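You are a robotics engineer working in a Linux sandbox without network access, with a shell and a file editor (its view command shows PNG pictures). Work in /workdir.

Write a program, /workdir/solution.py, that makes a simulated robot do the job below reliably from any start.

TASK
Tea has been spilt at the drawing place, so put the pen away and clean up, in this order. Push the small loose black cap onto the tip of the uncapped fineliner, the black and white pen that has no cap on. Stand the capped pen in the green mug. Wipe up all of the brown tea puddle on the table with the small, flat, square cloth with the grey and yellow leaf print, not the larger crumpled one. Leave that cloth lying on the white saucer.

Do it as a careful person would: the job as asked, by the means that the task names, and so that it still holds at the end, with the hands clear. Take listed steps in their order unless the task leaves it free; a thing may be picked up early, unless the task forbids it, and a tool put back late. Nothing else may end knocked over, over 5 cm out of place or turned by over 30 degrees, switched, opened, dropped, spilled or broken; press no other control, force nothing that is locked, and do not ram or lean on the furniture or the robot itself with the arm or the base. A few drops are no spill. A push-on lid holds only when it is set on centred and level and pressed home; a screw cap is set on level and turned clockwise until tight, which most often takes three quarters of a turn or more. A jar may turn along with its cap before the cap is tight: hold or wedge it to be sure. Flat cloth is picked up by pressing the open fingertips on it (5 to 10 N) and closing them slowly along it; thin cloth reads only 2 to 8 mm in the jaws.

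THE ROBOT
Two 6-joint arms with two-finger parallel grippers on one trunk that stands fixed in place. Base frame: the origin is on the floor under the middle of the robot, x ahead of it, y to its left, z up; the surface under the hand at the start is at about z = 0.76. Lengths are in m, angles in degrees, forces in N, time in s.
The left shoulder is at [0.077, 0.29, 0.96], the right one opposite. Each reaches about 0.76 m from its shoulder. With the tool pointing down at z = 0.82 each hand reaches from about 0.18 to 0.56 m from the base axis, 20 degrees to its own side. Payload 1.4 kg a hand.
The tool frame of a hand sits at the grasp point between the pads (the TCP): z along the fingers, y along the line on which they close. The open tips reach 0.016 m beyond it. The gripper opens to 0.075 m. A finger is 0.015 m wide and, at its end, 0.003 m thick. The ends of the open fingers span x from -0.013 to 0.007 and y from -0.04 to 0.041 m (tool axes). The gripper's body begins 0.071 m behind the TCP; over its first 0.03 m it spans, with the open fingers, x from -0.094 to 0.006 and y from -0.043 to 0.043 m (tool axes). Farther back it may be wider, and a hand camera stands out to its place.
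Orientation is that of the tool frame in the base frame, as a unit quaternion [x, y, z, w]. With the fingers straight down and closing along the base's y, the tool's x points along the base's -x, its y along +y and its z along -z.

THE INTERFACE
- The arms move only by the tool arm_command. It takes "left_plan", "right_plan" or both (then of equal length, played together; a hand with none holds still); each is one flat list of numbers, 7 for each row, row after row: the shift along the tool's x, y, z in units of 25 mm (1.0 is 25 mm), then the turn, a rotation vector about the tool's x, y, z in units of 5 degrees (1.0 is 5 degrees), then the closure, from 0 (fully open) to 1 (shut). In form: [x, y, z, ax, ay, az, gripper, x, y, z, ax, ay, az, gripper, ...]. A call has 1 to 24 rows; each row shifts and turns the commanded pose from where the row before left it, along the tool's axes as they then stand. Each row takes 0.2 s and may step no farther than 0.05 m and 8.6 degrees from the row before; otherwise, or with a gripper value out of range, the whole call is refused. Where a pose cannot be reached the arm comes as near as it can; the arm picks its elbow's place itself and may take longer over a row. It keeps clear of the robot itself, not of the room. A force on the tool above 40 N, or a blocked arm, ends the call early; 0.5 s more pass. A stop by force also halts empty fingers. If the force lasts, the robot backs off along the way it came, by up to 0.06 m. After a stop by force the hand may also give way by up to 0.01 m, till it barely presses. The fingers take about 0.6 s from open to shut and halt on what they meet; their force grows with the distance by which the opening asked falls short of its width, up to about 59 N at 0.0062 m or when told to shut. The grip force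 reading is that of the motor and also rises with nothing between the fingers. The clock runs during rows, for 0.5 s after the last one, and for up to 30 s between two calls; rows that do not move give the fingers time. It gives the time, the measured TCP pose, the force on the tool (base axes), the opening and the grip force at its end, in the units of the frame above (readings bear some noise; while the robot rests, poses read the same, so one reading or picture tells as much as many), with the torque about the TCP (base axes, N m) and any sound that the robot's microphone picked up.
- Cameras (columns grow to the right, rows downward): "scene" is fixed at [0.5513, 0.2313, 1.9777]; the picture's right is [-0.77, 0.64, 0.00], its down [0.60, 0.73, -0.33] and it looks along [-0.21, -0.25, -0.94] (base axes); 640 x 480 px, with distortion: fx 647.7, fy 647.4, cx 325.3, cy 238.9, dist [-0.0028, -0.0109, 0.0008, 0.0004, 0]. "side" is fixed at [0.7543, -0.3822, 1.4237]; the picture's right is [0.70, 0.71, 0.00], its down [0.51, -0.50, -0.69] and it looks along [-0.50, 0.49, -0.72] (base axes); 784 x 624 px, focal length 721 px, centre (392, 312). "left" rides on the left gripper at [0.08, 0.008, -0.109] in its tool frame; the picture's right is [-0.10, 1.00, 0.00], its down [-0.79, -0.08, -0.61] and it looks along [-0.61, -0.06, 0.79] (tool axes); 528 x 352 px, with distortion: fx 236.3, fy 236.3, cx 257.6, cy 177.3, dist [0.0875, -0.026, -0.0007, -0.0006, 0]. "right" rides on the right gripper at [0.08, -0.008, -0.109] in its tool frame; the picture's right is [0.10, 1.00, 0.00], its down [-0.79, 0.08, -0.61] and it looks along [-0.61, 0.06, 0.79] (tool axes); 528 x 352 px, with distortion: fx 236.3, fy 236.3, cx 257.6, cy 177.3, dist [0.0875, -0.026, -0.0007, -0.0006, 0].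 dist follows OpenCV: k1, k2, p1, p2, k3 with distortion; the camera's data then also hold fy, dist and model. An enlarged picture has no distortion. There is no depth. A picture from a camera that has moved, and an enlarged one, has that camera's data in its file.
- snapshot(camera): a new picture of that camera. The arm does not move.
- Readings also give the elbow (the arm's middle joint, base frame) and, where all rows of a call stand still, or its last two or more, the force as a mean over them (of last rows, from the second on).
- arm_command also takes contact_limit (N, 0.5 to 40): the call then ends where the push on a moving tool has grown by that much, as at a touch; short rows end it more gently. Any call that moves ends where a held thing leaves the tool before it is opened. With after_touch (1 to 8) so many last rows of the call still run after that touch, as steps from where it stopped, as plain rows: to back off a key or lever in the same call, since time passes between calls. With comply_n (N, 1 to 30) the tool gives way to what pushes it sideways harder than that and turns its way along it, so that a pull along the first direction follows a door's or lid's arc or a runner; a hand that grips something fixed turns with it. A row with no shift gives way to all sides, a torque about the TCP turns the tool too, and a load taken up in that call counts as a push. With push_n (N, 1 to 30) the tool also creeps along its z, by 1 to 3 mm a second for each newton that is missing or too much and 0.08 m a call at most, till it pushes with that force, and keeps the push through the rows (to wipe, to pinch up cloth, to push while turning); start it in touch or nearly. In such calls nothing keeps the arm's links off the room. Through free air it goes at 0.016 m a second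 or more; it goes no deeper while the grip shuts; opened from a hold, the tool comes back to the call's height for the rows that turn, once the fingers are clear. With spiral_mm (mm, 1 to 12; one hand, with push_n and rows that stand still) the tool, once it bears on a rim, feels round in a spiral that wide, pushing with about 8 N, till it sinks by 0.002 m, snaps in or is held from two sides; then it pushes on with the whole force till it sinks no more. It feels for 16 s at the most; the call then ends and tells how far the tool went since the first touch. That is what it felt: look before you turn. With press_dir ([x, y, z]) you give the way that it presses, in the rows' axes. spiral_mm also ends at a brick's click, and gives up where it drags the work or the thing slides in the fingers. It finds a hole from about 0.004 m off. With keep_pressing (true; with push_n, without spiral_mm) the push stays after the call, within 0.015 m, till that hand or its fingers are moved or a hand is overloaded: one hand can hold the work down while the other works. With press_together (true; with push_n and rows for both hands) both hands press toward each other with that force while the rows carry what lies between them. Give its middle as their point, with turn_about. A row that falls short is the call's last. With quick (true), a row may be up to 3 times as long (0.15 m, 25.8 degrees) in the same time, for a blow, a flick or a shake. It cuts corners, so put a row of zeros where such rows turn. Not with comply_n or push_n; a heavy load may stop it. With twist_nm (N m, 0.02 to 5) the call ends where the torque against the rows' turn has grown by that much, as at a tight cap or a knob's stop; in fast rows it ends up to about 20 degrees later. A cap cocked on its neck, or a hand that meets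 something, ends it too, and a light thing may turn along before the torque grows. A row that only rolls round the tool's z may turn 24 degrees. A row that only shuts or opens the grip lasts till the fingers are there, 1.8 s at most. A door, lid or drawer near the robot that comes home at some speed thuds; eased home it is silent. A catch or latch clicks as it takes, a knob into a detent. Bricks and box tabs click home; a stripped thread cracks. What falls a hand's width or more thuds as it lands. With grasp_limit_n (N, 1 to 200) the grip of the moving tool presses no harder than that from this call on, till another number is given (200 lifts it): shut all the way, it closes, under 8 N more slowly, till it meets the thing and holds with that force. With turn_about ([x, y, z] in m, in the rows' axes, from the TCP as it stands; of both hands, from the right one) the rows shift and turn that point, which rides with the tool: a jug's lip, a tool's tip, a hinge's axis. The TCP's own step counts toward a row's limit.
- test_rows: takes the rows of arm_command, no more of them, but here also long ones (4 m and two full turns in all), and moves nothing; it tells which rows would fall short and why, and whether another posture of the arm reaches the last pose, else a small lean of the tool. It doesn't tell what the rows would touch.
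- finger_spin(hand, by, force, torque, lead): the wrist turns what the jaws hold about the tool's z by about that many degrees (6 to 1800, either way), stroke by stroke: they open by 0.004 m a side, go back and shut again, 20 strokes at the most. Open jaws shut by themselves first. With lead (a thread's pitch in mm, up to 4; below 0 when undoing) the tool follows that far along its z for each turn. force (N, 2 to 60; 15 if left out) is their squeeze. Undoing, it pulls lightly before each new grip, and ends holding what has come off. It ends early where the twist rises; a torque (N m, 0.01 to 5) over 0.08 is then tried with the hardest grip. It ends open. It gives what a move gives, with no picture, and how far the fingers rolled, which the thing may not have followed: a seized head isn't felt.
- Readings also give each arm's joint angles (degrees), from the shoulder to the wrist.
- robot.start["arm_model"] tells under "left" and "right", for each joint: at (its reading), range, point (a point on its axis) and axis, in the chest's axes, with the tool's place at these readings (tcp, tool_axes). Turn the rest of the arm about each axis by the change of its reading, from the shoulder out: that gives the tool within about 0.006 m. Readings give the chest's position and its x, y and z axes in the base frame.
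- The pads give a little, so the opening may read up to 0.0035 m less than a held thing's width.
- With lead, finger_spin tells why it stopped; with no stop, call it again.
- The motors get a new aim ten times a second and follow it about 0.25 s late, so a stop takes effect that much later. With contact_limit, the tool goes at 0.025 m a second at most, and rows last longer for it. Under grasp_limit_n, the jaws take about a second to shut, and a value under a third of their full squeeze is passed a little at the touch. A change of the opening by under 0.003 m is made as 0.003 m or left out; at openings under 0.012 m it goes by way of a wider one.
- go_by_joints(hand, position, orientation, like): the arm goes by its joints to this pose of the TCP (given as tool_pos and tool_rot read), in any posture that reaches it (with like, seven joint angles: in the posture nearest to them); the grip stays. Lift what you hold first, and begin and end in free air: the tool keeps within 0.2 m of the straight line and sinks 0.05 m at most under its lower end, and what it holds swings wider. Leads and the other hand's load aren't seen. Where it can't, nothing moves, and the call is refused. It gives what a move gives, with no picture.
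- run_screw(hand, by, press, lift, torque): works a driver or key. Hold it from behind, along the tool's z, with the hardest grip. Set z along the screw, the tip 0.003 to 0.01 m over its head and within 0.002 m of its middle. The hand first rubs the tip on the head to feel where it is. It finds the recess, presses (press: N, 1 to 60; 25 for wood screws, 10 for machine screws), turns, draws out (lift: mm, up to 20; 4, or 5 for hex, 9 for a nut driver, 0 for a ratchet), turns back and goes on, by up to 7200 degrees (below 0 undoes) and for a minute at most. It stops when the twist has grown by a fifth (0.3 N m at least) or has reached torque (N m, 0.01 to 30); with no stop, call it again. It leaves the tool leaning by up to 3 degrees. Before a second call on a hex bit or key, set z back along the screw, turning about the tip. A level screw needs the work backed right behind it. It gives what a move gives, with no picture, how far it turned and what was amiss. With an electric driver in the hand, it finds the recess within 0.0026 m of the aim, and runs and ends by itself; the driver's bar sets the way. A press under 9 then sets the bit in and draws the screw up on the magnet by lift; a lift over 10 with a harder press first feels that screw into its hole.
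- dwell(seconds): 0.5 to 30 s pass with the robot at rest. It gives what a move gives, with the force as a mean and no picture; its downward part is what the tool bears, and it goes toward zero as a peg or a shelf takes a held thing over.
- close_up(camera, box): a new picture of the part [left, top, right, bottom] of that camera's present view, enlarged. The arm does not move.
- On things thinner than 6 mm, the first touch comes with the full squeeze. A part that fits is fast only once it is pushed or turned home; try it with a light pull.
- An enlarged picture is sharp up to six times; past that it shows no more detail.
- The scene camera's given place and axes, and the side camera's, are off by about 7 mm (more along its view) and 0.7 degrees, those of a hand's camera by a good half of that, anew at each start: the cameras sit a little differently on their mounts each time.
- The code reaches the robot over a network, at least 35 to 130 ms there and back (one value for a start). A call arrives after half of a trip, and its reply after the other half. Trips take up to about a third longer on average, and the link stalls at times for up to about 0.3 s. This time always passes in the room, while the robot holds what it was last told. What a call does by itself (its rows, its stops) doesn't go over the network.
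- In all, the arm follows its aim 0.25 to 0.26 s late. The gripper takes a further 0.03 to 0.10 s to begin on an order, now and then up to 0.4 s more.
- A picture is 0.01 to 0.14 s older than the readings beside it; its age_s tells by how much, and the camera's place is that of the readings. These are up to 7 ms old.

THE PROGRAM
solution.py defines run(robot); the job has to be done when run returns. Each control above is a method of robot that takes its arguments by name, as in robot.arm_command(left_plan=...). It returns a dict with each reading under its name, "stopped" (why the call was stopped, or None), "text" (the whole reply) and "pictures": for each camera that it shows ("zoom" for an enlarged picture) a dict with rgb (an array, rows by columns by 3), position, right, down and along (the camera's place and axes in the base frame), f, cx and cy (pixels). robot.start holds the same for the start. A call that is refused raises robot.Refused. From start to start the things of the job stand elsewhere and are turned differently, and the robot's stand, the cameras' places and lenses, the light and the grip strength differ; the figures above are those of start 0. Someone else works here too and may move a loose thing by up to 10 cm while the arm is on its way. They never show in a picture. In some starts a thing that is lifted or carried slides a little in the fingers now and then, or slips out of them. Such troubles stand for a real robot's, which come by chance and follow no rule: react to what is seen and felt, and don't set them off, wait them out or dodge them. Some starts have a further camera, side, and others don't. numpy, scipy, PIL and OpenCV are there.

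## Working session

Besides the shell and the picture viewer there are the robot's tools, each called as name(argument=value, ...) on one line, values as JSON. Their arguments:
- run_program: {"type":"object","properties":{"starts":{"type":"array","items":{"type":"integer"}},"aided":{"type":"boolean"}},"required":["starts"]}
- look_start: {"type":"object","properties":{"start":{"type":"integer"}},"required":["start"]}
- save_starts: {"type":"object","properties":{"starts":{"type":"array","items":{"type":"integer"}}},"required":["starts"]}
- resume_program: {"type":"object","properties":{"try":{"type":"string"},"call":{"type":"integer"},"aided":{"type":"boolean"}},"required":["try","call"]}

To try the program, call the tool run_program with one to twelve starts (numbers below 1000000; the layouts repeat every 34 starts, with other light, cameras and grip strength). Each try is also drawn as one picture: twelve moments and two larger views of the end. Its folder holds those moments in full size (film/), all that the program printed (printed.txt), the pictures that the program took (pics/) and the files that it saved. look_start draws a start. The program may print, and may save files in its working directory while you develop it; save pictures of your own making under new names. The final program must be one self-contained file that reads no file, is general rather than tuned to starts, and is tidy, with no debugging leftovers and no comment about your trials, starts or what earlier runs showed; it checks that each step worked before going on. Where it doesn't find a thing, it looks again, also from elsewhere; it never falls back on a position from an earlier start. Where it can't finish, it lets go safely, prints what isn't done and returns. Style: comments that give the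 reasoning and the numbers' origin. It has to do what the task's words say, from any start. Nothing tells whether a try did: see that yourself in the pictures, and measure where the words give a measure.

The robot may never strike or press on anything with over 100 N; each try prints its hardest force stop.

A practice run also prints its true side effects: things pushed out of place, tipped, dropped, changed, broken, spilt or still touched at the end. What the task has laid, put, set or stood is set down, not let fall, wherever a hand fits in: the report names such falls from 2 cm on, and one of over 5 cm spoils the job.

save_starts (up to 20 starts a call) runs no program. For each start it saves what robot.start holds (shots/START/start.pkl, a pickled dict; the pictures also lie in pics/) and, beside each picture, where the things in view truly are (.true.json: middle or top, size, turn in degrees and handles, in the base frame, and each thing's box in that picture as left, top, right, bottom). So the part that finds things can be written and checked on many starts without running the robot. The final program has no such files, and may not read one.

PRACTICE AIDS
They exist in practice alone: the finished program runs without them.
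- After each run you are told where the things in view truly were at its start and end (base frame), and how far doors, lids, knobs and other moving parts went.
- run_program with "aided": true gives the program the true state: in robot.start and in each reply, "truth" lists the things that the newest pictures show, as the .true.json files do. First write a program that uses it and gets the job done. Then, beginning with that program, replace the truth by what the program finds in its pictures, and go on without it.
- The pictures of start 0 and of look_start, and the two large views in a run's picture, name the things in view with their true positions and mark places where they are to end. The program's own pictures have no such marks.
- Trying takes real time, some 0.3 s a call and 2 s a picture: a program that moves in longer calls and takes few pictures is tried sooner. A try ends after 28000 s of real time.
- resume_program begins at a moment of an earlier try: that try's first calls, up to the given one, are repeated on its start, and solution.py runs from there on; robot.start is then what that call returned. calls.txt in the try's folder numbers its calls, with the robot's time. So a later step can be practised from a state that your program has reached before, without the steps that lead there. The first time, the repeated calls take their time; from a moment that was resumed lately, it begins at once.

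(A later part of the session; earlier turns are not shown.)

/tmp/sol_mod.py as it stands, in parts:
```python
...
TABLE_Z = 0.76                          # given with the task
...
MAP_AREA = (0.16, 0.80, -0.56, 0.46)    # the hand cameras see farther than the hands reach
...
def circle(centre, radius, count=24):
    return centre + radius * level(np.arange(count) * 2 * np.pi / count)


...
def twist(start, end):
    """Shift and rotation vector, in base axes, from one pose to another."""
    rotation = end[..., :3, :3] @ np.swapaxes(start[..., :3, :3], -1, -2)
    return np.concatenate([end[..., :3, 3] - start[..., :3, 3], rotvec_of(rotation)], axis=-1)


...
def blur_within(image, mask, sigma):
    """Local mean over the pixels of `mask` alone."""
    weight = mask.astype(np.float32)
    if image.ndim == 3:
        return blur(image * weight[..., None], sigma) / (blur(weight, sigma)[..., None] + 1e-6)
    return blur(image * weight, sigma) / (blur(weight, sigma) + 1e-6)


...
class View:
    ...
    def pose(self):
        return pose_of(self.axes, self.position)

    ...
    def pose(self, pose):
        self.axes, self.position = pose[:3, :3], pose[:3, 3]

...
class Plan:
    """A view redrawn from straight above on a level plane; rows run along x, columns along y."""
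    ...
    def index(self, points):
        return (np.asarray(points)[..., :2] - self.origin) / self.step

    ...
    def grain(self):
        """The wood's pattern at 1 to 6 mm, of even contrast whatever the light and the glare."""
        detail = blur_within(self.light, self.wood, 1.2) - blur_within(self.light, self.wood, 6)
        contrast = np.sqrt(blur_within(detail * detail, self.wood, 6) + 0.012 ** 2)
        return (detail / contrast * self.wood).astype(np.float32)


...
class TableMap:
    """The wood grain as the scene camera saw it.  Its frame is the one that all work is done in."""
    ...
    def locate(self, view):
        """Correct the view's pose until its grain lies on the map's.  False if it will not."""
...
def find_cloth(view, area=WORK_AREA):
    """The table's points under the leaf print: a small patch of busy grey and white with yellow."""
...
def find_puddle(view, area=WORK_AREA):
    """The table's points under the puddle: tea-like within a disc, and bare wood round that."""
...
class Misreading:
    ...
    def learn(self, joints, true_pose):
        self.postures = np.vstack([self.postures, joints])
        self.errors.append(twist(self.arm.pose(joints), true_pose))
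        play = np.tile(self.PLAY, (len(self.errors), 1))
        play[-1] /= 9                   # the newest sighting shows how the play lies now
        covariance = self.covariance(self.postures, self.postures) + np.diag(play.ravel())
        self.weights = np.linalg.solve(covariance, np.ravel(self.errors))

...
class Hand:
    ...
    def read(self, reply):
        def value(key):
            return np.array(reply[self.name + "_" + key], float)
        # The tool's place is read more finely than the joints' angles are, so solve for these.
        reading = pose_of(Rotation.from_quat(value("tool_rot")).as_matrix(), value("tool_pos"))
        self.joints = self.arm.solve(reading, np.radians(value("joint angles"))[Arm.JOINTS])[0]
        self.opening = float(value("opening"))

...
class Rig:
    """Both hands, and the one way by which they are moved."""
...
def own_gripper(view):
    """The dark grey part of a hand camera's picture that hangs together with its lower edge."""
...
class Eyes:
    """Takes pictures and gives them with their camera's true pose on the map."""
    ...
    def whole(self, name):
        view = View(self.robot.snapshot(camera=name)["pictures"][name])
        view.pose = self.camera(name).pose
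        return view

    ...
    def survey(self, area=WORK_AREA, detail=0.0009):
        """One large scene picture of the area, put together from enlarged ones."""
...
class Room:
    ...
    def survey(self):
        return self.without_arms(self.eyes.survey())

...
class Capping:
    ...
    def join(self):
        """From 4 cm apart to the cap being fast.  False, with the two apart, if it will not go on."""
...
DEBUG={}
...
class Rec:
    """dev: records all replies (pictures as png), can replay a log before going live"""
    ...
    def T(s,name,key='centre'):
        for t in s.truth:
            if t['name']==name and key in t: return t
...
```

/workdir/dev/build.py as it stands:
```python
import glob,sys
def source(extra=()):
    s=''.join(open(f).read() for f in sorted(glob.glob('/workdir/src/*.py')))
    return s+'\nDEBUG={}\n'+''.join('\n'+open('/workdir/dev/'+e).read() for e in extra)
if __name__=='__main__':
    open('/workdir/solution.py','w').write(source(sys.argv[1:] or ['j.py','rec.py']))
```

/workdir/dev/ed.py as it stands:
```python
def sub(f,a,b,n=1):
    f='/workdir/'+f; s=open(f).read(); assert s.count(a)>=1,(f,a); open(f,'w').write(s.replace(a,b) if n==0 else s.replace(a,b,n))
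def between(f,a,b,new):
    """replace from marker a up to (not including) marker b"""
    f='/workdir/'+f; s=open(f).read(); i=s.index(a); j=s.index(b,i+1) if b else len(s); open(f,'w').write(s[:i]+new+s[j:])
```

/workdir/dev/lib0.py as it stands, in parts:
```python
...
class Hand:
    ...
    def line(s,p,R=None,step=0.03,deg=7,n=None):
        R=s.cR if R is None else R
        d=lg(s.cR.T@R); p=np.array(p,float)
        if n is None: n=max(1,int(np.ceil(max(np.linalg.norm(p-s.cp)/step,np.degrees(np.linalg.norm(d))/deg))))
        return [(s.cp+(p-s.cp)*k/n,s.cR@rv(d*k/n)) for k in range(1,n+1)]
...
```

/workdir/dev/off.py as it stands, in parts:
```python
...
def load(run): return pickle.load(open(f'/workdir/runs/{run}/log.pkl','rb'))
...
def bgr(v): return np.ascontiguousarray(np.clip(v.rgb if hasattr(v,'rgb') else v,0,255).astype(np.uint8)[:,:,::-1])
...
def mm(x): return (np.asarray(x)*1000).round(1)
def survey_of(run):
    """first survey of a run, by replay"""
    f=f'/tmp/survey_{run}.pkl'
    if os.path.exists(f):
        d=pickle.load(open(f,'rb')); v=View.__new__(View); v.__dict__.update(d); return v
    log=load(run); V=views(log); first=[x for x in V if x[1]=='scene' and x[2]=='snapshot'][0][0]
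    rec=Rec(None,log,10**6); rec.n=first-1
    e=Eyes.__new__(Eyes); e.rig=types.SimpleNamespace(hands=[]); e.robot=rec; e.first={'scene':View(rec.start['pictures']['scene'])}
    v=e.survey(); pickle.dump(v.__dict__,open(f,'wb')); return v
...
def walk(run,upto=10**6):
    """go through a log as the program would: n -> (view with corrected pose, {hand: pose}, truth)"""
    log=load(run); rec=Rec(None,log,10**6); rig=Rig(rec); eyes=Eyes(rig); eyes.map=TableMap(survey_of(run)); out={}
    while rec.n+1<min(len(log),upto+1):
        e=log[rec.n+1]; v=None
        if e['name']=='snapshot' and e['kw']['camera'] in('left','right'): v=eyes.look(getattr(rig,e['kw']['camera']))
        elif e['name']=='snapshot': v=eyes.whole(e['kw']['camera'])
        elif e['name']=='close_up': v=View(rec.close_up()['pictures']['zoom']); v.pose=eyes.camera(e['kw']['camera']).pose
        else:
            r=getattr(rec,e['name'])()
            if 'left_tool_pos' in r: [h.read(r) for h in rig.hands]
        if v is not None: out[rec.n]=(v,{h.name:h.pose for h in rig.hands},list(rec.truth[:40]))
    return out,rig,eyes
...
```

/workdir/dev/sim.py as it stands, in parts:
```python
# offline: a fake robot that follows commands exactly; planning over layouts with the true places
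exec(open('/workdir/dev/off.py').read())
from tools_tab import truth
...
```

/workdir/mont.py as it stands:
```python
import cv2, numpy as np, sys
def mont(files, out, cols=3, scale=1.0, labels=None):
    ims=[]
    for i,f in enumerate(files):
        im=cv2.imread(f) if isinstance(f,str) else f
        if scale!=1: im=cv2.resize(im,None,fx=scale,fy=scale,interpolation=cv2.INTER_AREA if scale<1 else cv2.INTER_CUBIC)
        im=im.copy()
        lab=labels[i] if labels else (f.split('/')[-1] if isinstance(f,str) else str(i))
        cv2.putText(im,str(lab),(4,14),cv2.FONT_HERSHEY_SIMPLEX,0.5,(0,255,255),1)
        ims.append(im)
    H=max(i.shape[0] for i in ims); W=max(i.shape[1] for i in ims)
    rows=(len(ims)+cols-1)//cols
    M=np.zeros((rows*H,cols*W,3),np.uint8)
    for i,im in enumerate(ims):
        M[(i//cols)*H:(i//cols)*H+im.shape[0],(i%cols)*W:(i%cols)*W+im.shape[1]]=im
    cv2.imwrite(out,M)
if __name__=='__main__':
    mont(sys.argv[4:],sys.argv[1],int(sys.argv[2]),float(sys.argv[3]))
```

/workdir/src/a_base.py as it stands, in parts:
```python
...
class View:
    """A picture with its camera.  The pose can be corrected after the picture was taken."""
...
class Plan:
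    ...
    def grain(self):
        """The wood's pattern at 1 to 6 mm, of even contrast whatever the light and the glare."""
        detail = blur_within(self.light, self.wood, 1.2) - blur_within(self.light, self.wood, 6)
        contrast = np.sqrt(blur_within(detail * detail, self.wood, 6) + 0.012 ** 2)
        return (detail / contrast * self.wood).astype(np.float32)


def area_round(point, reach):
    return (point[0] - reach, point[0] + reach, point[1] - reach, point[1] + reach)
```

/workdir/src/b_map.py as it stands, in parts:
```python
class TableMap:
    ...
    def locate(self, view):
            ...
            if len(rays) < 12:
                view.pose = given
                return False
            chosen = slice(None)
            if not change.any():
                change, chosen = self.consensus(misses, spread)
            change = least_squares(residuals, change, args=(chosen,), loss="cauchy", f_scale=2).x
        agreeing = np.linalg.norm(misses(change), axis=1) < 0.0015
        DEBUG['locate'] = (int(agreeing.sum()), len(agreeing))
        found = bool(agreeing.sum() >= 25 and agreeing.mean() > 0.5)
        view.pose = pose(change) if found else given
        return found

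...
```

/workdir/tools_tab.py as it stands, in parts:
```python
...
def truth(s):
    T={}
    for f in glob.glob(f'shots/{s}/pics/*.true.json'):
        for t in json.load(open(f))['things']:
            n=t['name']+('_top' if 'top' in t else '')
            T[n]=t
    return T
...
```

View /workdir/v/a.png

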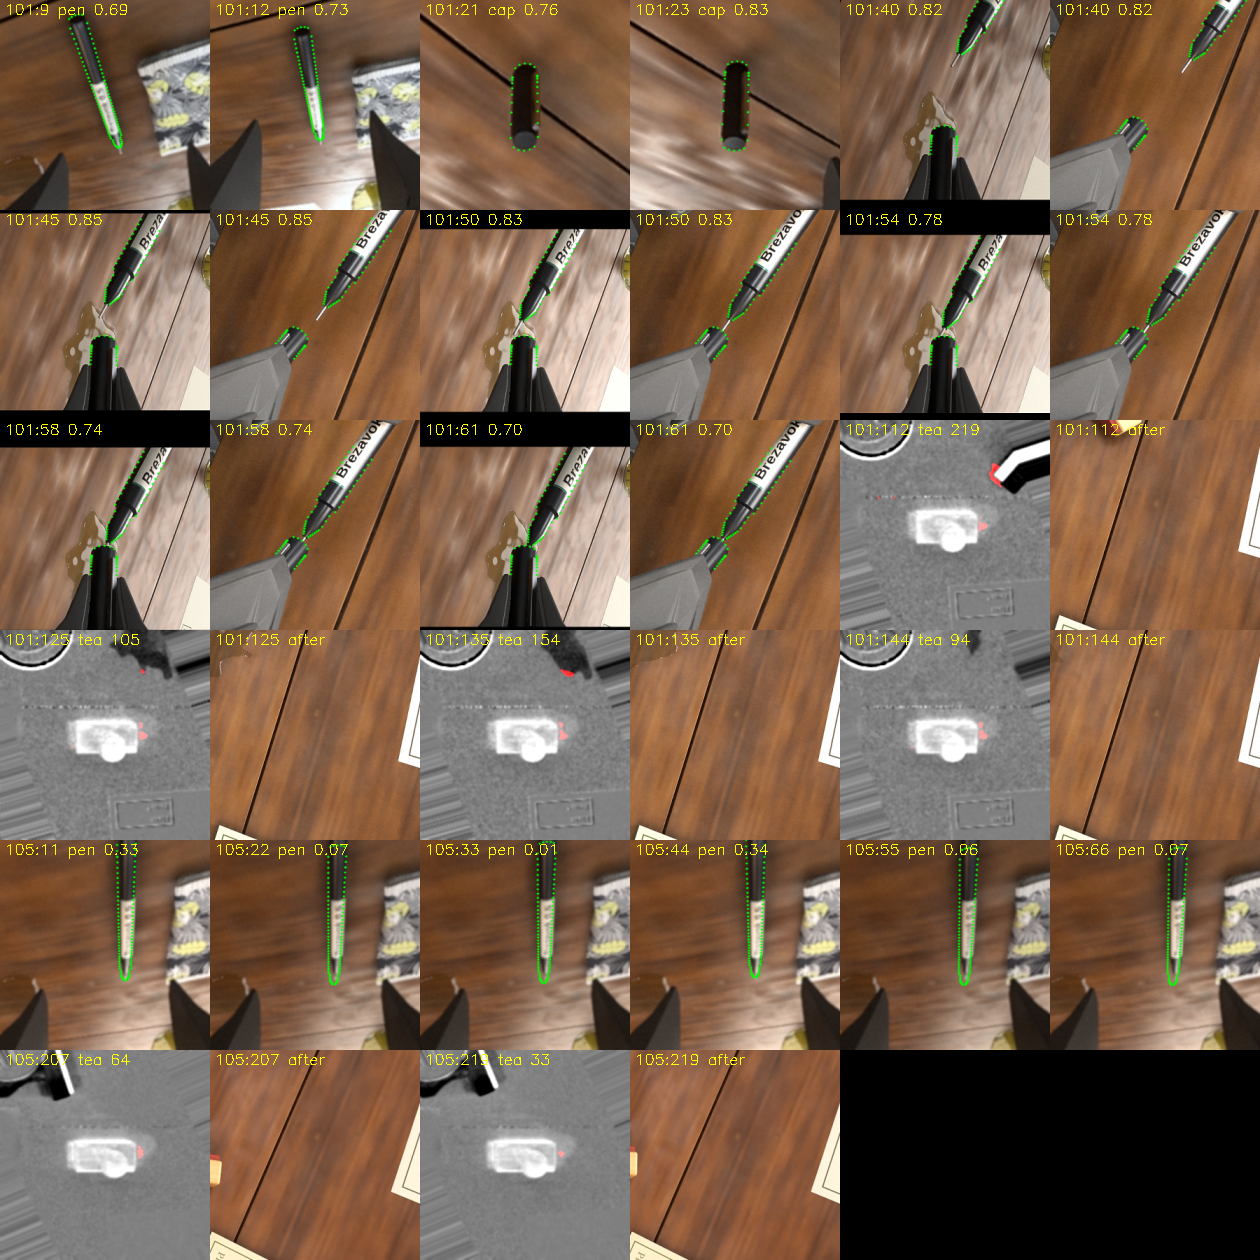

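```bash
cd /workdir && cat > dev/t12.py <<'E'
exec(open('/workdir/dev/off.py').read())
ims=[];lab=[]
for run in sys.argv[1:]:
    v=survey_of(run); p=Plan(v,(0.33,0.75,-0.26,0.16)); 
    pud=find_puddle(v); im=bgr(p.rgb)
    if pud is not None:
        m=np.zeros(im.shape[:2],np.uint8); ij=np.round(p.index(pud)).astype(int); ok=np.all((ij>=0)&(ij<420),1); m[tuple(ij[ok].T)]=1
        cv2.drawContours(im,cv2.findContours(cv2.dilate(m,np.ones((7,7),np.uint8)),cv2.RETR_EXTERNAL,cv2.CHAIN_APPROX_NONE)[0],-1,(0,255,0),1)
    ims.append(cv2.resize(im,(320,320),interpolation=cv2.INTER_AREA)); lab.append(run[4:]+' %.2f'%DEBUG['puddle'])
mont(ims,'/workdir/v/a.png',4,labels=lab)
E
python3 dev/t12.py 020_start10{1,2,3,4,5,6,7,8} 018_start{0,1,2,3,6,7,9,10}
```

```text
(no output)
```

View /workdir/v/a.png

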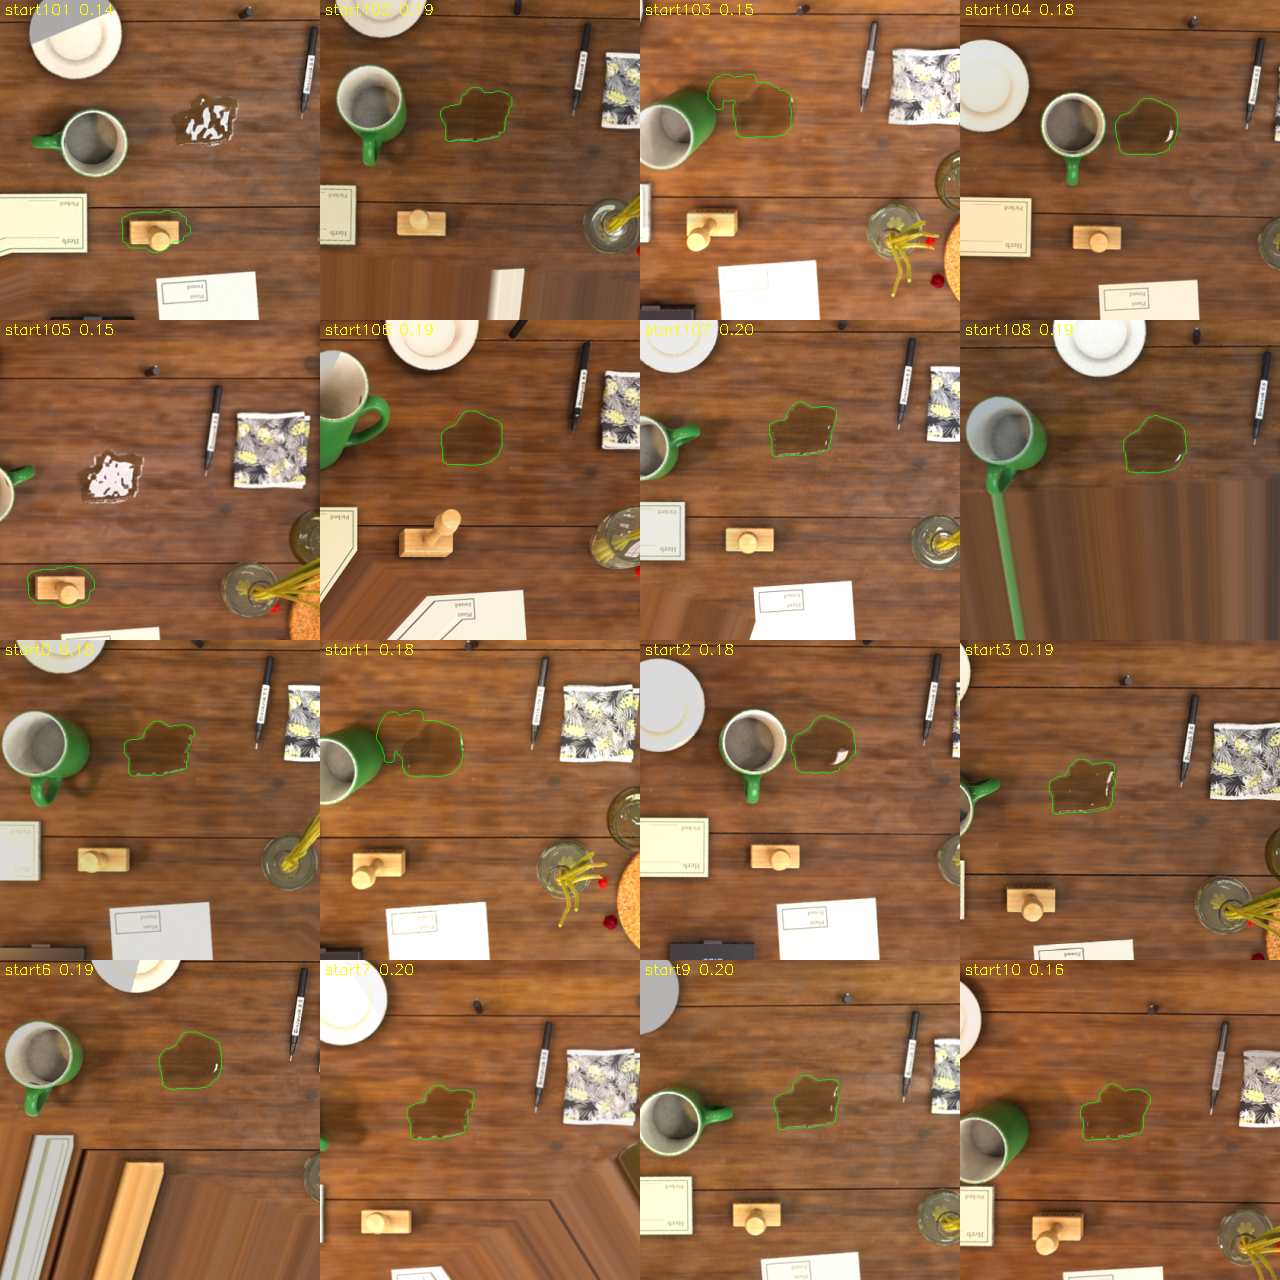

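save_starts(starts=[200,201,202,203,204,205,206,207,208,209,210,211,212,213,214,215,216,217,218,219])

```text
shots/200: start.pkl, pics/000_scene.true.json, pics/000_right.true.json, pics/000_left.true.json, pics/000_side.true.json
shots/201: start.pkl, pics/000_scene.true.json, pics/000_right.true.json, pics/000_left.true.json, pics/000_side.true.json
shots/202: start.pkl, pics/000_scene.true.json, pics/000_right.true.json, pics/000_left.true.json, pics/000_side.true.json
shots/203: start.pkl, pics/000_scene.true.json, pics/000_right.true.json, pics/000_left.true.json, pics/000_side.true.json
shots/204: start.pkl, pics/000_scene.true.json, pics/000_right.true.json, pics/000_left.true.json, pics/000_side.true.json
shots/205: start.pkl, pics/000_scene.true.json, pics/000_right.true.json, pics/000_left.true.json, pics/000_side.true.json
shots/206: start.pkl, pics/000_scene.true.json, pics/000_right.true.json, pics/000_left.true.json, pics/000_side.true.json
shots/207: start.pkl, pics/000_scene.true.json, pics/000_right.true.json, pics/000_left.true.json, pics/000_side.true.json
shots/208: start.pkl, pics/000_scene.true.json, pics/000_right.true.json, pics/000_left.true.json, pics/000_side.true.json
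shots/209: start.pkl, pics/000_scene.true.json, pics/000_right.true.json, pics/000_left.true.json, pics/000_side.true.json
shots/210: start.pkl, pics/000_scene.true.json, pics/000_right.true.json, pics/000_left.true.json, pics/000_side.true.json
shots/211: start.pkl, pics/000_scene.true.json, pics/000_right.true.json, pics/000_left.true.json, pics/000_side.true.json
shots/212: start.pkl, pics/000_scene.true.json, pics/000_right.true.json, pics/000_left.true.json, pics/000_side.true.json
shots/213: start.pkl, pics/000_scene.true.json, pics/000_right.true.json, pics/000_left.true.json, pics/000_side.true.json
shots/214: start.pkl, pics/000_scene.true.json, pics/000_right.true.json, pics/000_left.true.json, pics/000_side.true.json
shots/215: start.pkl, pics/000_scene.true.json, pics/000_right.true.json, pics/000_left.true.json, pics/000_side.true.json
shots/216: start.pkl, pics/000_scene.true.json, pics/000_right.true.json, pics/000_left.true.json, pics/000_side.true.json
shots/217: start.pkl, pics/000_scene.true.json, pics/000_right.true.json, pics/000_left.true.json, pics/000_side.true.json
shots/218: start.pkl, pics/000_scene.true.json, pics/000_right.true.json, pics/000_left.true.json, pics/000_side.true.json
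shots/219: start.pkl, pics/000_scene.true.json, pics/000_right.true.json, pics/000_left.true.json, pics/000_side.true.json
```

```bash
cd /workdir && cat > dev/t13.py <<'E'
exec(open('/workdir/dev/off.py').read())
run=sys.argv[1]; ns=list(map(int,sys.argv[2:]))
log=load(run); rec=Rec(None,log,10**6); rig=Rig(rec); eyes=Eyes(rig); eyes.map=M=TableMap(survey_of(run))
ims=[]
while rec.n+1<=max(ns):
    e=log[rec.n+1]
    if e['name']=='snapshot' and rec.n+1 in ns:
        h=getattr(rig,e['kw']['camera']); v=eyes.whole(h.name); v.hidden=own_gripper(v); given=v.pose
        rec_m=[]; om=M.matches
        def mt(view,*a):
            r=om(view,*a); rec_m.append((view.pose,r)); return r
        M.matches=mt; ok=M.locate(v); M.matches=om
        pose,(rays,spots,w)=rec_m[-1]; world=rays@pose[:3,:3].T; miss=pose[:2,3]+world[:,:2]*((TABLE_Z-pose[2,3])/world[:,2:])-spots
        print(rec.n,ok,DEBUG['locate'],mm(twist(given,pose)),[len(r[1][0]) for r in rec_m])
        v.pose=pose; p=Plan(v,MAP_AREA); a=bgr(p.rgb); b=bgr(M.plan.rgb)
        for s,m in zip(spots,miss):
            ij=p.index(s)[::-1]; col=(0,255,0) if np.linalg.norm(m)<0.0015 else (0,0,255)
            cv2.line(a,tuple(ij.astype(int).tolist()),tuple((ij+3000*m[::-1]).astype(int).tolist()),col,1); cv2.circle(a,tuple(ij.astype(int).tolist()),1,col)
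        g=lambda x:cv2.cvtColor(np.clip(128+60*x,0,255).astype(np.uint8),cv2.COLOR_GRAY2BGR)
        c=p.index(pose[:3,3]).astype(int); sl=(slice(max(c[0]-100,0),max(c[0]-100,0)+400),slice(max(c[1]-330,0),max(c[1]-330,0)+600))
        ims+=[a[sl],b[sl],g(p.grain())[sl],g(M.grain)[sl]]
    else:
        r=getattr(rec,e['name'])()
        if 'left_tool_pos' in r: [h.read(r) for h in rig.hands]
mont([np.ascontiguousarray(i) for i in ims[:4]],'/workdir/v/a.png',2)
E
sed -n 1,16p runs/020_start105/calls.txt | cut -c1-100; python3 dev/t13.py 020_start105 10 21 32 43
```

```text
1 3.6 s arm_command
2 6.3 s arm_command
3 6.4 s snapshot
4 6.7 s close_up
5 6.9 s close_up
6 7.2 s close_up
7 7.5 s close_up
8 7.7 s close_up
9 16.0 s arm_command
10 16.1 s snapshot
11 17.3 s snapshot
12 22.5 s arm_command
13 23.3 s arm_command
14 23.4 s snapshot
15 23.9 s close_up
16 24.1 s close_up
10 False (81, 217) [  7.3 -19.6  -6.5  -4.1 -42.5  15.4] [193, 229, 217]
21 False (84, 201) [  6.3 -21.   -5.1   0.1 -41.1  21.9] [189, 237, 201]
32 False (86, 213) [  6.4 -20.5  -5.2  -0.4 -41.9  21.1] [192, 239, 213]
43 False (97, 219) [  6.6 -20.3  -4.8   0.6 -39.8  18.6] [186, 226, 219]
```

View /workdir/v/a.png

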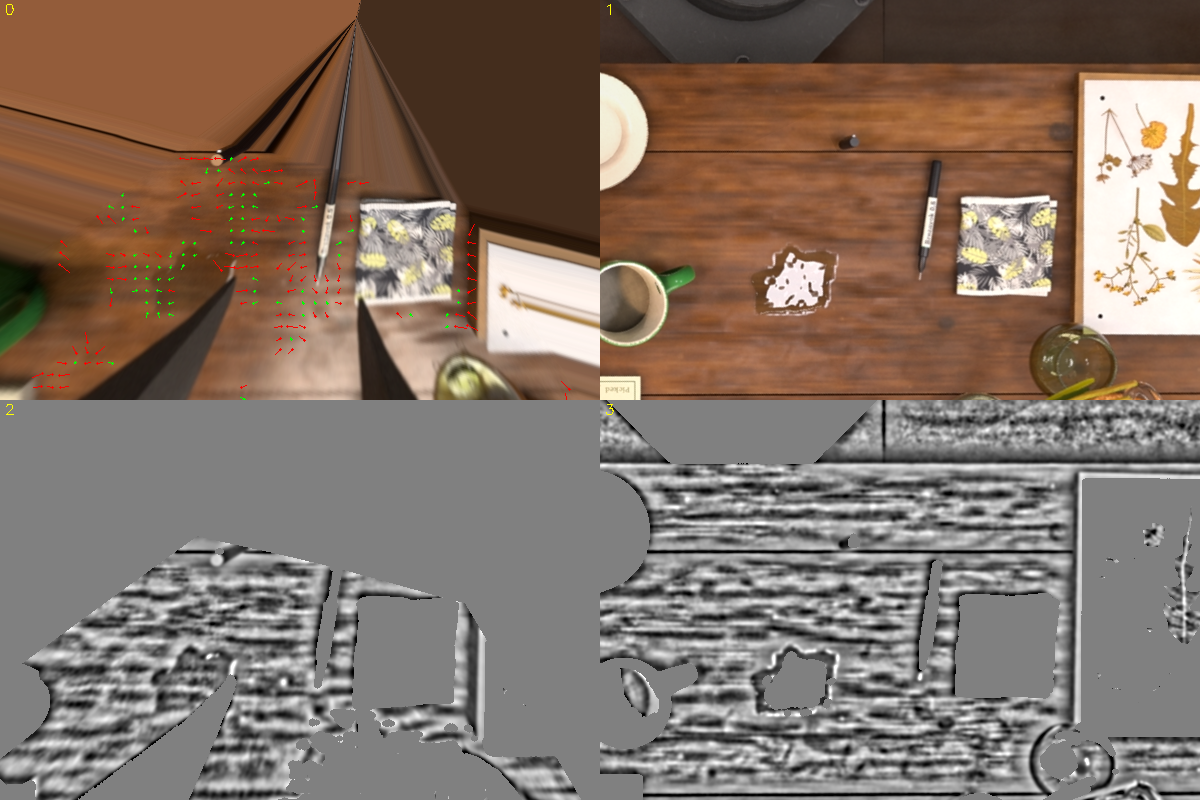

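```bash
cd /workdir && cat > dev/t14.py <<'E'
exec(open('/workdir/dev/off.py').read())
def corr(M,v):
    p=Plan(v,MAP_AREA); g=p.grain(); m=p.wood&M.plan.wood
    return float((g*M.grain)[m].sum()/np.sqrt((g[m]**2).sum()*(M.grain[m]**2).sum()+1e-9)), int(m.sum()/100)
for run in sys.argv[1:]:
    log=load(run); rec=Rec(None,log,10**6); rig=Rig(rec); eyes=Eyes(rig); eyes.map=M=TableMap(survey_of(run))
    W=copy.copy(M); W.grain=np.roll(M.grain,(0,90),(0,1)); out=[];bad=[]
    while rec.n+1<len(log) and len(out)<13:
        e=log[rec.n+1]
        if e['name']=='snapshot' and e['kw']['camera'] in('left','right'):
            h=getattr(rig,e['kw']['camera']); v=eyes.whole(h.name); v.hidden=own_gripper(v); given=v.pose
            for m,o in ((W,bad),(M,out)):
                if m is W and len(out)%3: continue
                v.pose=given; DEBUG['locate']=(0,0); DEBUG['pose']=given; ok=m.locate(v); v.pose=DEBUG['pose']; c=corr(m,v)
                o.append('%d/%d %.2f'%(*DEBUG['locate'],c[0]))
            if c[0]>0.2: h.misreading.learn(h.joints,v.pose@np.linalg.inv(h.mount))
        else:
            r=getattr(rec,e['name'])()
            if 'left_tool_pos' in r: [h.read(r) for h in rig.hands]
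    print(run[9:],' | '.join(out)); print('     wrong',' | '.join(bad))
E
python3 - <<'E'
exec(open('/workdir/dev/ed.py').read())
sub('src/b_map.py',"        DEBUG['locate'] = (int(agreeing.sum()), len(agreeing))\n","        DEBUG['locate'] = (int(agreeing.sum()), len(agreeing)); DEBUG['pose'] = pose(change)\n")
E
(python3 dev/t14.py 020_start10{1,2,3,4} > /tmp/a1 &  python3 dev/t14.py 020_start10{5,6,7,8} > /tmp/a2; wait); cat /tmp/a1 /tmp/a2
```

```text
101 115/226 0.46 | 89/173 0.47 | 246/361 0.62 | 193/284 0.59 | 179/265 0.67 | 269/400 0.63 | 234/339 0.60 | 136/186 0.63 | 54/73 0.38 | 43/59 0.47 | 41/64 0.41 | 8/15 0.06 | 40/48 0.51
     wrong 11/41 0.02 | 18/69 0.29 | 22/81 0.17 | 9/18 0.32 | 0/0 -0.01
102 194/285 0.58 | 165/235 0.60 | 219/338 0.51 | 197/280 0.55 | 266/382 0.53 | 324/456 0.67 | 342/481 0.63 | 190/271 0.60 | 175/253 0.59 | 122/183 0.59 | 59/88 0.70 | 93/124 0.63 | 203/305 0.54
     wrong 11/41 0.09 | 20/49 0.12 | 17/68 0.08 | 4/13 0.09 | 12/32 0.06
103 206/279 0.51 | 169/230 0.55 | 161/243 0.49 | 156/220 0.53 | 173/246 0.40 | 333/450 0.66 | 311/448 0.56 | 228/294 0.60 | 54/103 0.26 | 52/83 0.24 | 151/238 0.39 | 98/163 0.50
     wrong 9/44 0.07 | 15/57 0.25 | 24/73 0.16 | 4/33 0.06
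104 159/264 0.49 | 86/185 0.48 | 193/290 0.55 | 152/234 0.53 | 170/266 0.49 | 243/339 0.59 | 301/488 0.55 | 167/257 0.58 | 25/40 0.20 | 19/37 0.41 | 18/35 0.33 | 42/78 0.26 | 291/385 0.73
     wrong 13/33 0.09 | 20/50 0.14 | 17/64 0.12 | 0/0 -0.01 | 15/44 0.09
105 81/217 0.40 | 66/201 0.41 | 69/203 0.40 | 93/216 0.39 | 87/212 0.40 | 82/206 0.40 | 68/184 0.31 | 163/341 0.39 | 164/265 0.45 | 129/256 0.36 | 69/197 0.31 | 160/358 0.39 | 179/288 0.47
     wrong 23/81 0.18 | 8/34 0.06 | 15/50 0.10 | 21/67 0.16 | 24/72 0.13
106 284/372 0.66 | 228/296 0.66 | 212/346 0.57 | 143/246 0.50 | 251/338 0.60 | 279/350 0.72 | 299/451 0.62 | 115/176 0.58 | 214/256 0.60 | 141/171 0.63 | 130/181 0.66 | 122/192 0.61 | 219/311 0.70
     wrong 14/38 0.08 | 11/47 0.05 | 8/35 0.09 | 7/25 0.11 | 11/52 0.14
107 215/295 0.59 | 163/241 0.58 | 224/327 0.50 | 188/275 0.51 | 172/259 0.54 | 342/472 0.66 | 373/504 0.67 | 177/259 0.60 | 165/249 0.49 | 82/144 0.46 | 184/262 0.61 | 197/259 0.63 | 225/305 0.56
     wrong 11/40 0.09 | 26/80 0.20 | 22/74 0.11 | 10/27 0.08 | 11/36 0.10
108 176/250 0.72 | 191/230 0.71 | 180/278 0.64 | 138/229 0.59 | 164/223 0.65 | 118/164 0.61 | 235/338 0.76 | 123/185 0.68 | 90/126 0.73 | 66/88 0.69 | 177/243 0.79 | 168/239 0.78 | 215/316 0.59
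     wrong 6/21 0.12 | 11/39 0.10 | 21/38 0.05 | 8/24 0.16 | 8/32 0.08
```

```bash
cd /workdir && cat > /tmp/patch.py <<'E'
def grain(self):
    r,g,b=self.rgb.transpose(2,0,1); L=np.log(np.maximum(r-K*b,0)+10)
    detail = blur_within(L, self.wood, 1.2) - blur_within(L, self.wood, 6)
    contrast = np.sqrt(blur_within(detail * detail, self.wood, 6) + 0.012 ** 2)
    return (detail / contrast * self.wood).astype(np.float32)
Plan.grain=grain
K=float(os.environ['K'])
E
sed 's#^def corr#exec(open("/tmp/patch.py").read())\ndef corr#; s/len(out)<13/len(out)<10/; s/if m is W and len(out)%3/if m is W and len(out)%5/' dev/t14.py > dev/t14b.py
(K=1.0 python3 dev/t14b.py 020_start10{1,3,4,5} > /tmp/a1 &  K=0.6 python3 dev/t14b.py 020_start10{1,3,4,5} > /tmp/a2; wait); cat /tmp/a1 /tmp/a2
```

```text
101 150/286 0.60 | 133/235 0.61 | 297/405 0.67 | 228/310 0.61 | 218/296 0.67 | 252/399 0.66 | 306/466 0.76 | 160/246 0.77 | 67/92 0.47 | 40/72 0.58
     wrong 9/53 0.17 | 13/65 0.22
103 223/327 0.62 | 165/249 0.61 | 203/295 0.57 | 168/239 0.55 | 239/368 0.58 | 279/417 0.68 | 291/447 0.63 | 198/296 0.69 | 114/185 0.38 | 79/132 0.35
     wrong 6/30 0.09 | 18/103 0.29
104 198/308 0.60 | 174/259 0.59 | 209/304 0.59 | 155/246 0.54 | 260/398 0.67 | 239/344 0.62 | 291/489 0.64 | 201/273 0.66 | 25/40 0.27 | 22/44 0.45
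     wrong 18/54 0.12 | 24/65 0.09
105 194/316 0.58 | 188/311 0.58 | 192/310 0.58 | 183/305 0.57 | 200/308 0.58 | 189/315 0.58 | 157/334 0.43 | 338/549 0.60 | 334/471 0.71 | 335/462 0.56
     wrong 27/93 0.23 | 14/41 0.12
101 232/333 0.68 | 198/259 0.70 | 368/430 0.74 | 288/341 0.71 | 247/316 0.76 | 331/451 0.73 | 400/498 0.82 | 242/279 0.87 | 67/94 0.49 | 39/76 0.60
     wrong 13/37 0.11 | 21/72 0.26
103 258/331 0.66 | 198/261 0.66 | 282/352 0.72 | 252/314 0.70 | 350/435 0.70 | 329/435 0.73 | 401/509 0.74 | 274/335 0.78 | 130/181 0.41 | 102/132 0.36
     wrong 13/47 0.14 | 14/77 0.21
104 259/325 0.65 | 186/262 0.65 | 268/370 0.70 | 212/289 0.63 | 332/452 0.76 | 264/352 0.67 | 362/523 0.65 | 230/292 0.72 | 32/48 0.30 | 27/42 0.42
     wrong 11/39 0.04 | 12/54 0.17
105 233/353 0.62 | 255/345 0.62 | 241/356 0.62 | 237/347 0.61 | 248/348 0.63 | 245/349 0.62 | 213/337 0.45 | 442/610 0.64 | 378/481 0.75 | 300/427 0.53
     wrong 23/80 0.23 | 8/35 0.04
```

```bash
cd /workdir && (K=0.75 python3 dev/t14b.py 020_start10{1,3,4,5} > /tmp/a1 &  K=0.4 python3 dev/t14b.py 020_start10{1,3,4,5} > /tmp/a2; wait); grep -v wrong /tmp/a1 /tmp/a2 | cut -c1-170; cat tools_tab.py | head -30; cat mont.py
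```

```text
/tmp/a1:101 220/331 0.67 | 192/255 0.69 | 363/430 0.75 | 290/339 0.71 | 252/324 0.77 | 306/434 0.71 | 395/500 0.83 | 238/286 0.87 | 69/96 0.50 | 36/77 0.62
/tmp/a1:103 260/336 0.66 | 192/257 0.66 | 275/365 0.73 | 221/311 0.70 | 364/451 0.71 | 324/433 0.72 | 413/502 0.72 | 265/334 0.78 | 132/191 0.42 | 107/138 0.37
/tmp/a1:104 262/324 0.65 | 190/269 0.65 | 259/373 0.70 | 199/294 0.63 | 349/465 0.77 | 266/353 0.66 | 339/513 0.65 | 232/292 0.72 | 27/56 0.37 | 26/44 0.44
/tmp/a1:105 245/349 0.62 | 251/348 0.62 | 236/352 0.62 | 238/347 0.62 | 237/341 0.63 | 236/346 0.62 | 212/333 0.46 | 436/605 0.65 | 404/498 0.77 | 336/457 0.56
/tmp/a2:101 215/321 0.66 | 181/249 0.68 | 347/421 0.72 | 268/335 0.69 | 230/313 0.74 | 335/449 0.73 | 368/497 0.79 | 217/272 0.84 | 65/89 0.46 | 37/72 0.57
/tmp/a2:103 256/328 0.64 | 194/253 0.65 | 256/336 0.68 | 235/295 0.67 | 292/395 0.65 | 344/445 0.73 | 388/507 0.72 | 270/335 0.76 | 117/174 0.39 | 86/125 0.31
/tmp/a2:104 248/322 0.63 | 174/252 0.64 | 258/351 0.67 | 186/279 0.60 | 281/413 0.72 | 267/352 0.67 | 370/521 0.64 | 225/297 0.72 | 28/45 0.18 | 22/43 0.49
/tmp/a2:105 213/334 0.59 | 220/330 0.59 | 215/340 0.59 | 211/325 0.59 | 221/323 0.60 | 215/332 0.59 | 175/319 0.43 | 372/578 0.61 | 331/452 0.69 | 254/390 0.48
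import pickle, json, glob, sys, os
import numpy as np
def truth(s):
    T={}
    for f in glob.glob(f'shots/{s}/pics/*.true.json'):
        for t in json.load(open(f))['things']:
            n=t['name']+('_top' if 'top' in t else '')
            T[n]=t
    return T
if __name__=='__main__':
  for s in sorted(int(x) for x in os.listdir('shots')):
    d=pickle.load(open(f'shots/{s}/start.pkl','rb'))
    T=truth(s)
    def g(n,*ks):
        t=T.get(n)
        return None if t is None else [t.get(k) for k in ks]
    print(s, list(d['pictures']), 'L',d['left_tool_pos'],'R',d['right_tool_pos'], d['chest position'])
    print('    pen',g('0.5 mm fineliner pen','centre','yaw','tilt'),'cap',g('pen cap','centre','yaw','tilt','size'))
    print('    mug',g('mug_top','top','yaw'),'sau',g('saucer','centre'),'cloth',g('leaf print cloth','centre','lies_open'))
import cv2, numpy as np, sys
def mont(files, out, cols=3, scale=1.0, labels=None):
    ims=[]
    for i,f in enumerate(files):
        im=cv2.imread(f) if isinstance(f,str) else f
        if scale!=1: im=cv2.resize(im,None,fx=scale,fy=scale,interpolation=cv2.INTER_AREA if scale<1 else cv2.INTER_CUBIC)
        im=im.copy()
        lab=labels[i] if labels else (f.split('/')[-1] if isinstance(f,str) else str(i))
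        cv2.putText(im,str(lab),(4,14),cv2.FONT_HERSHEY_SIMPLEX,0.5,(0,255,255),1)
        ims.append(im)
    H=max(i.shape[0] for i in ims); W=max(i.shape[1] for i in ims)
    rows=(len(ims)+cols-1)//cols
    M=np.zeros((rows*H,cols*W,3),np.uint8)
    for i,im in enumerate(ims):
        M[(i//cols)*H:(i//cols)*H+im.shape[0],(i%cols)*W:(i%cols)*W+im.shape[1]]=im
    cv2.imwrite(out,M)
if __name__=='__main__':
    mont(sys.argv[4:],sys.argv[1],int(sys.argv[2]),float(sys.argv[3]))
```

save_starts(starts=[220,221,222,223,224,225,226,227,228,229,230,231,232,233,234,235,236,237,238,239])

```text
shots/220: start.pkl, pics/000_scene.true.json, pics/000_right.true.json, pics/000_left.true.json, pics/000_side.true.json
shots/221: start.pkl, pics/000_scene.true.json, pics/000_right.true.json, pics/000_left.true.json, pics/000_side.true.json
shots/222: start.pkl, pics/000_scene.true.json, pics/000_right.true.json, pics/000_left.true.json, pics/000_side.true.json
shots/223: start.pkl, pics/000_scene.true.json, pics/000_right.true.json, pics/000_left.true.json, pics/000_side.true.json
shots/224: start.pkl, pics/000_scene.true.json, pics/000_right.true.json, pics/000_left.true.json, pics/000_side.true.json
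shots/225: start.pkl, pics/000_scene.true.json, pics/000_right.true.json, pics/000_left.true.json, pics/000_side.true.json
shots/226: start.pkl, pics/000_scene.true.json, pics/000_right.true.json, pics/000_left.true.json, pics/000_side.true.json
shots/227: start.pkl, pics/000_scene.true.json, pics/000_right.true.json, pics/000_left.true.json, pics/000_side.true.json
shots/228: start.pkl, pics/000_scene.true.json, pics/000_right.true.json, pics/000_left.true.json, pics/000_side.true.json
shots/229: start.pkl, pics/000_scene.true.json, pics/000_right.true.json, pics/000_left.true.json, pics/000_side.true.json
shots/230: start.pkl, pics/000_scene.true.json, pics/000_right.true.json, pics/000_left.true.json, pics/000_side.true.json
shots/231: start.pkl, pics/000_scene.true.json, pics/000_right.true.json, pics/000_left.true.json, pics/000_side.true.json
shots/232: start.pkl, pics/000_scene.true.json, pics/000_right.true.json, pics/000_left.true.json, pics/000_side.true.json
shots/233: start.pkl, pics/000_scene.true.json, pics/000_right.true.json, pics/000_left.true.json, pics/000_side.true.json
shots/234: start.pkl, pics/000_scene.true.json, pics/000_right.true.json, pics/000_left.true.json, pics/000_side.true.json
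shots/235: start.pkl, pics/000_scene.true.json, pics/000_right.true.json, pics/000_left.true.json, pics/000_side.true.json
shots/236: start.pkl, pics/000_scene.true.json, pics/000_right.true.json, pics/000_left.true.json, pics/000_side.true.json
shots/237: start.pkl, pics/000_scene.true.json, pics/000_right.true.json, pics/000_left.true.json, pics/000_side.true.json
shots/238: start.pkl, pics/000_scene.true.json, pics/000_right.true.json, pics/000_left.true.json, pics/000_side.true.json
shots/239: start.pkl, pics/000_scene.true.json, pics/000_right.true.json, pics/000_left.true.json, pics/000_side.true.json
```

```bash
cd /workdir && python3 - <<'E'
exec(open('/workdir/dev/ed.py').read())
sub('src/b_map.py',"XXXX" if 0 else "        found = bool(agreeing.sum() >= 25 and agreeing.mean() > 0.5)\n","        found = bool(agreeing.sum() >= 25 + 0.2 * len(agreeing))      # a fifth agree by chance\n")
sub('src/b_map.py',"; DEBUG['pose'] = pose(change)","")
sub('src/a_base.py' if 'def grain' in open('/workdir/src/a_base.py').read() else 'src/b_map.py','''        detail = blur_within(self.light, self.wood, 1.2) - blur_within(self.light, self.wood, 6)
''','''        matt = np.log(np.maximum(self.rgb[..., 0] - 0.65 * self.rgb[..., 2], 0) + 10)     # the sheen is white
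        detail = blur_within(matt, self.wood, 1.2) - blur_within(matt, self.wood, 6)
''')
E
cat > dev/t15.py <<'E'
exec(open('/workdir/dev/off.py').read())
from tools_tab import truth
ims=[];lab=[]
for s in sorted(int(x) for x in os.listdir('shots')):
    d=pickle.load(open(f'shots/{s}/start.pkl','rb')); T=truth(s); sh=np.array(T['0.5 mm fineliner pen']['centre'][:2])-[0.416,0.084]
    v=View(d['pictures']['scene']); p=Plan(v,area_round(np.array([0.475,-0.05])+sh,0.064)); ims.append(bgr(p.rgb)); lab.append(s)
mont(ims,'/workdir/v/a.png',10,labels=lab)
E
python3 dev/t15.py
```

```text
(no output)
```

View /workdir/v/a.png

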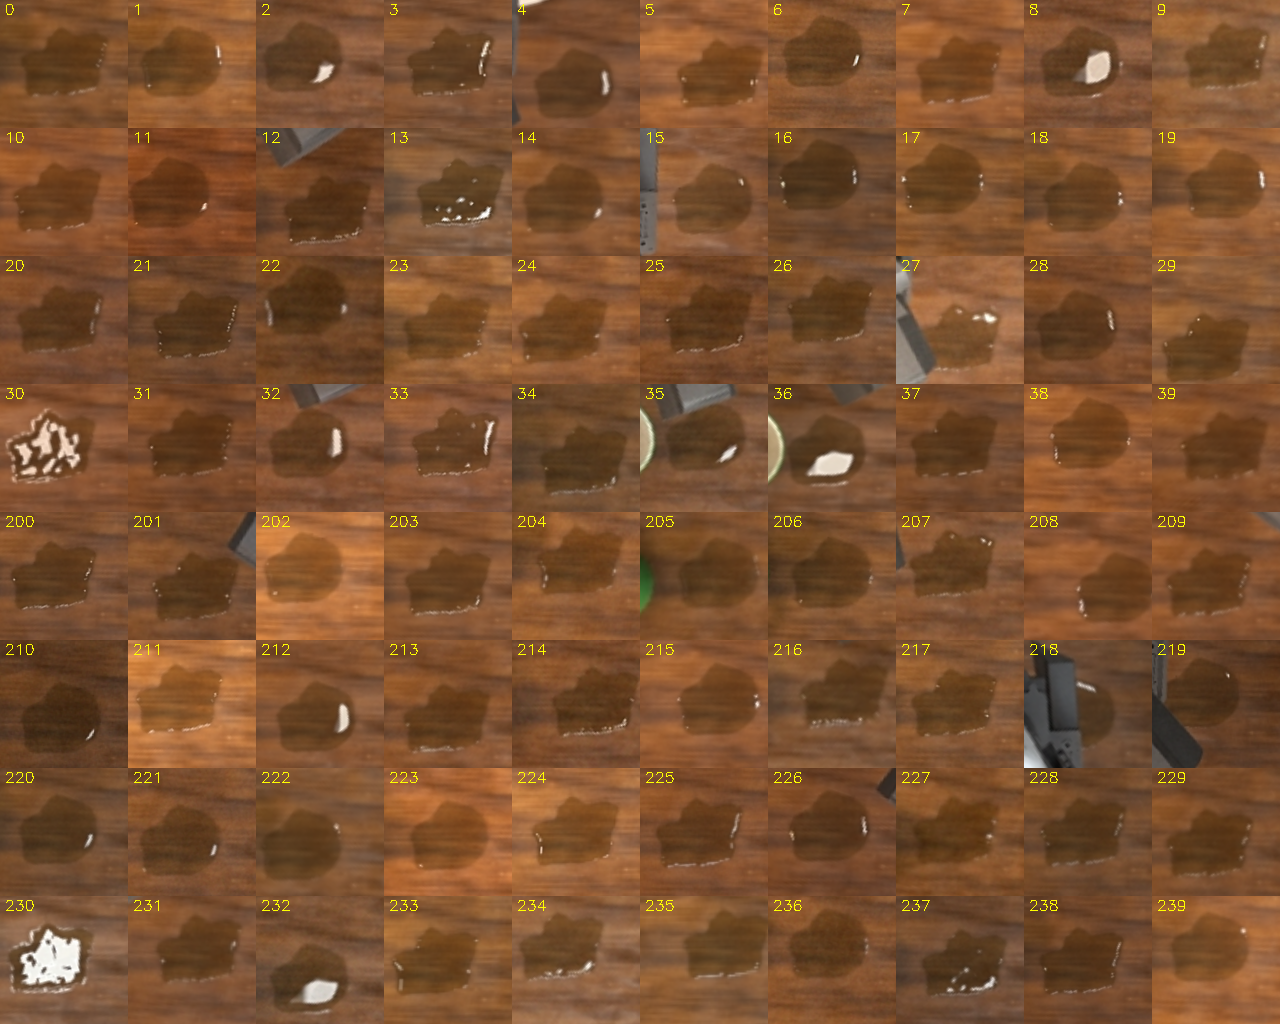

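```bash
cd /workdir && cat >> dev/off.py <<'E'
def surveys(run):
    """all surveys of a run, by replay: [(n, view)]"""
    f=f'/tmp/surveys_{run}.pkl'
    if not os.path.exists(f):
        log=load(run); out=[]
        for k,e in enumerate(log[:-2]):
            if e['name']=='snapshot' and e['kw']['camera']=='scene' and log[k+1]['name']=='close_up' and log[k+2]['name']=='close_up':
                rec=Rec(None,log,10**6); rec.n=k-1
                y=Eyes.__new__(Eyes); y.rig=types.SimpleNamespace(hands=[]); y.robot=rec; y.first={'scene':View(rec.start['pictures']['scene'])}
                try: v=y.survey()
                except AssertionError: continue
                v.rgb=np.clip(v.rgb,0,255).astype(np.uint8); out.append((k,v.__dict__))
        pickle.dump(out,open(f,'wb'))
    res=[]
    for k,d in pickle.load(open(f,'rb')): v=View.__new__(View); v.__dict__.update(d); res.append((k,v))
    return res
E
cat > dev/t16.py <<'E'
exec(open('/workdir/dev/off.py').read())
ims=[];lab=[]
for run in sys.argv[1:]:
    k,v=surveys(run)[-1]; p=Plan(v,(0.24,0.60,-0.40,0.04),0.005); DEBUG['cloths']=[]
    c=find_cloth(v); im=bgr(p.rgb)
    if c is not None:
        m=np.zeros(im.shape[:2],np.uint8); ij=np.round(p.index(c)).astype(int); ok=np.all((ij>=0)&(ij<im.shape[:2]),1); m[tuple(ij[ok].T)]=1
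        cv2.drawContours(im,cv2.findContours(m,cv2.RETR_EXTERNAL,cv2.CHAIN_APPROX_NONE)[0],-1,(0,0,255),1)
    ims.append(cv2.resize(im,(426,348),interpolation=cv2.INTER_AREA)); lab.append(run[4:]); print(run,k,DEBUG['cloths'])
mont(ims,'/workdir/v/a.png',3,labels=lab)
E
python3 dev/t16.py 020_start10{1,2,3,4,5,6,7,8}
```

```text
020_start101 155 [(7915, 0.11, 0.15)]
020_start102 142 [(8218, 0.18, 0.15)]
020_start103 124 [(5794, 0.08, 0.18)]
020_start104 149 [(7953, 0.08, 0.14)]
020_start105 230 [(8826, 0.1, 0.14)]
020_start106 153 [(7139, 0.43, 0.17), (8372, 0.07, 0.16)]
020_start107 136 [(6965, 0.11, 0.13)]
020_start108 142 [(6284, 0.19, 0.12)]
```

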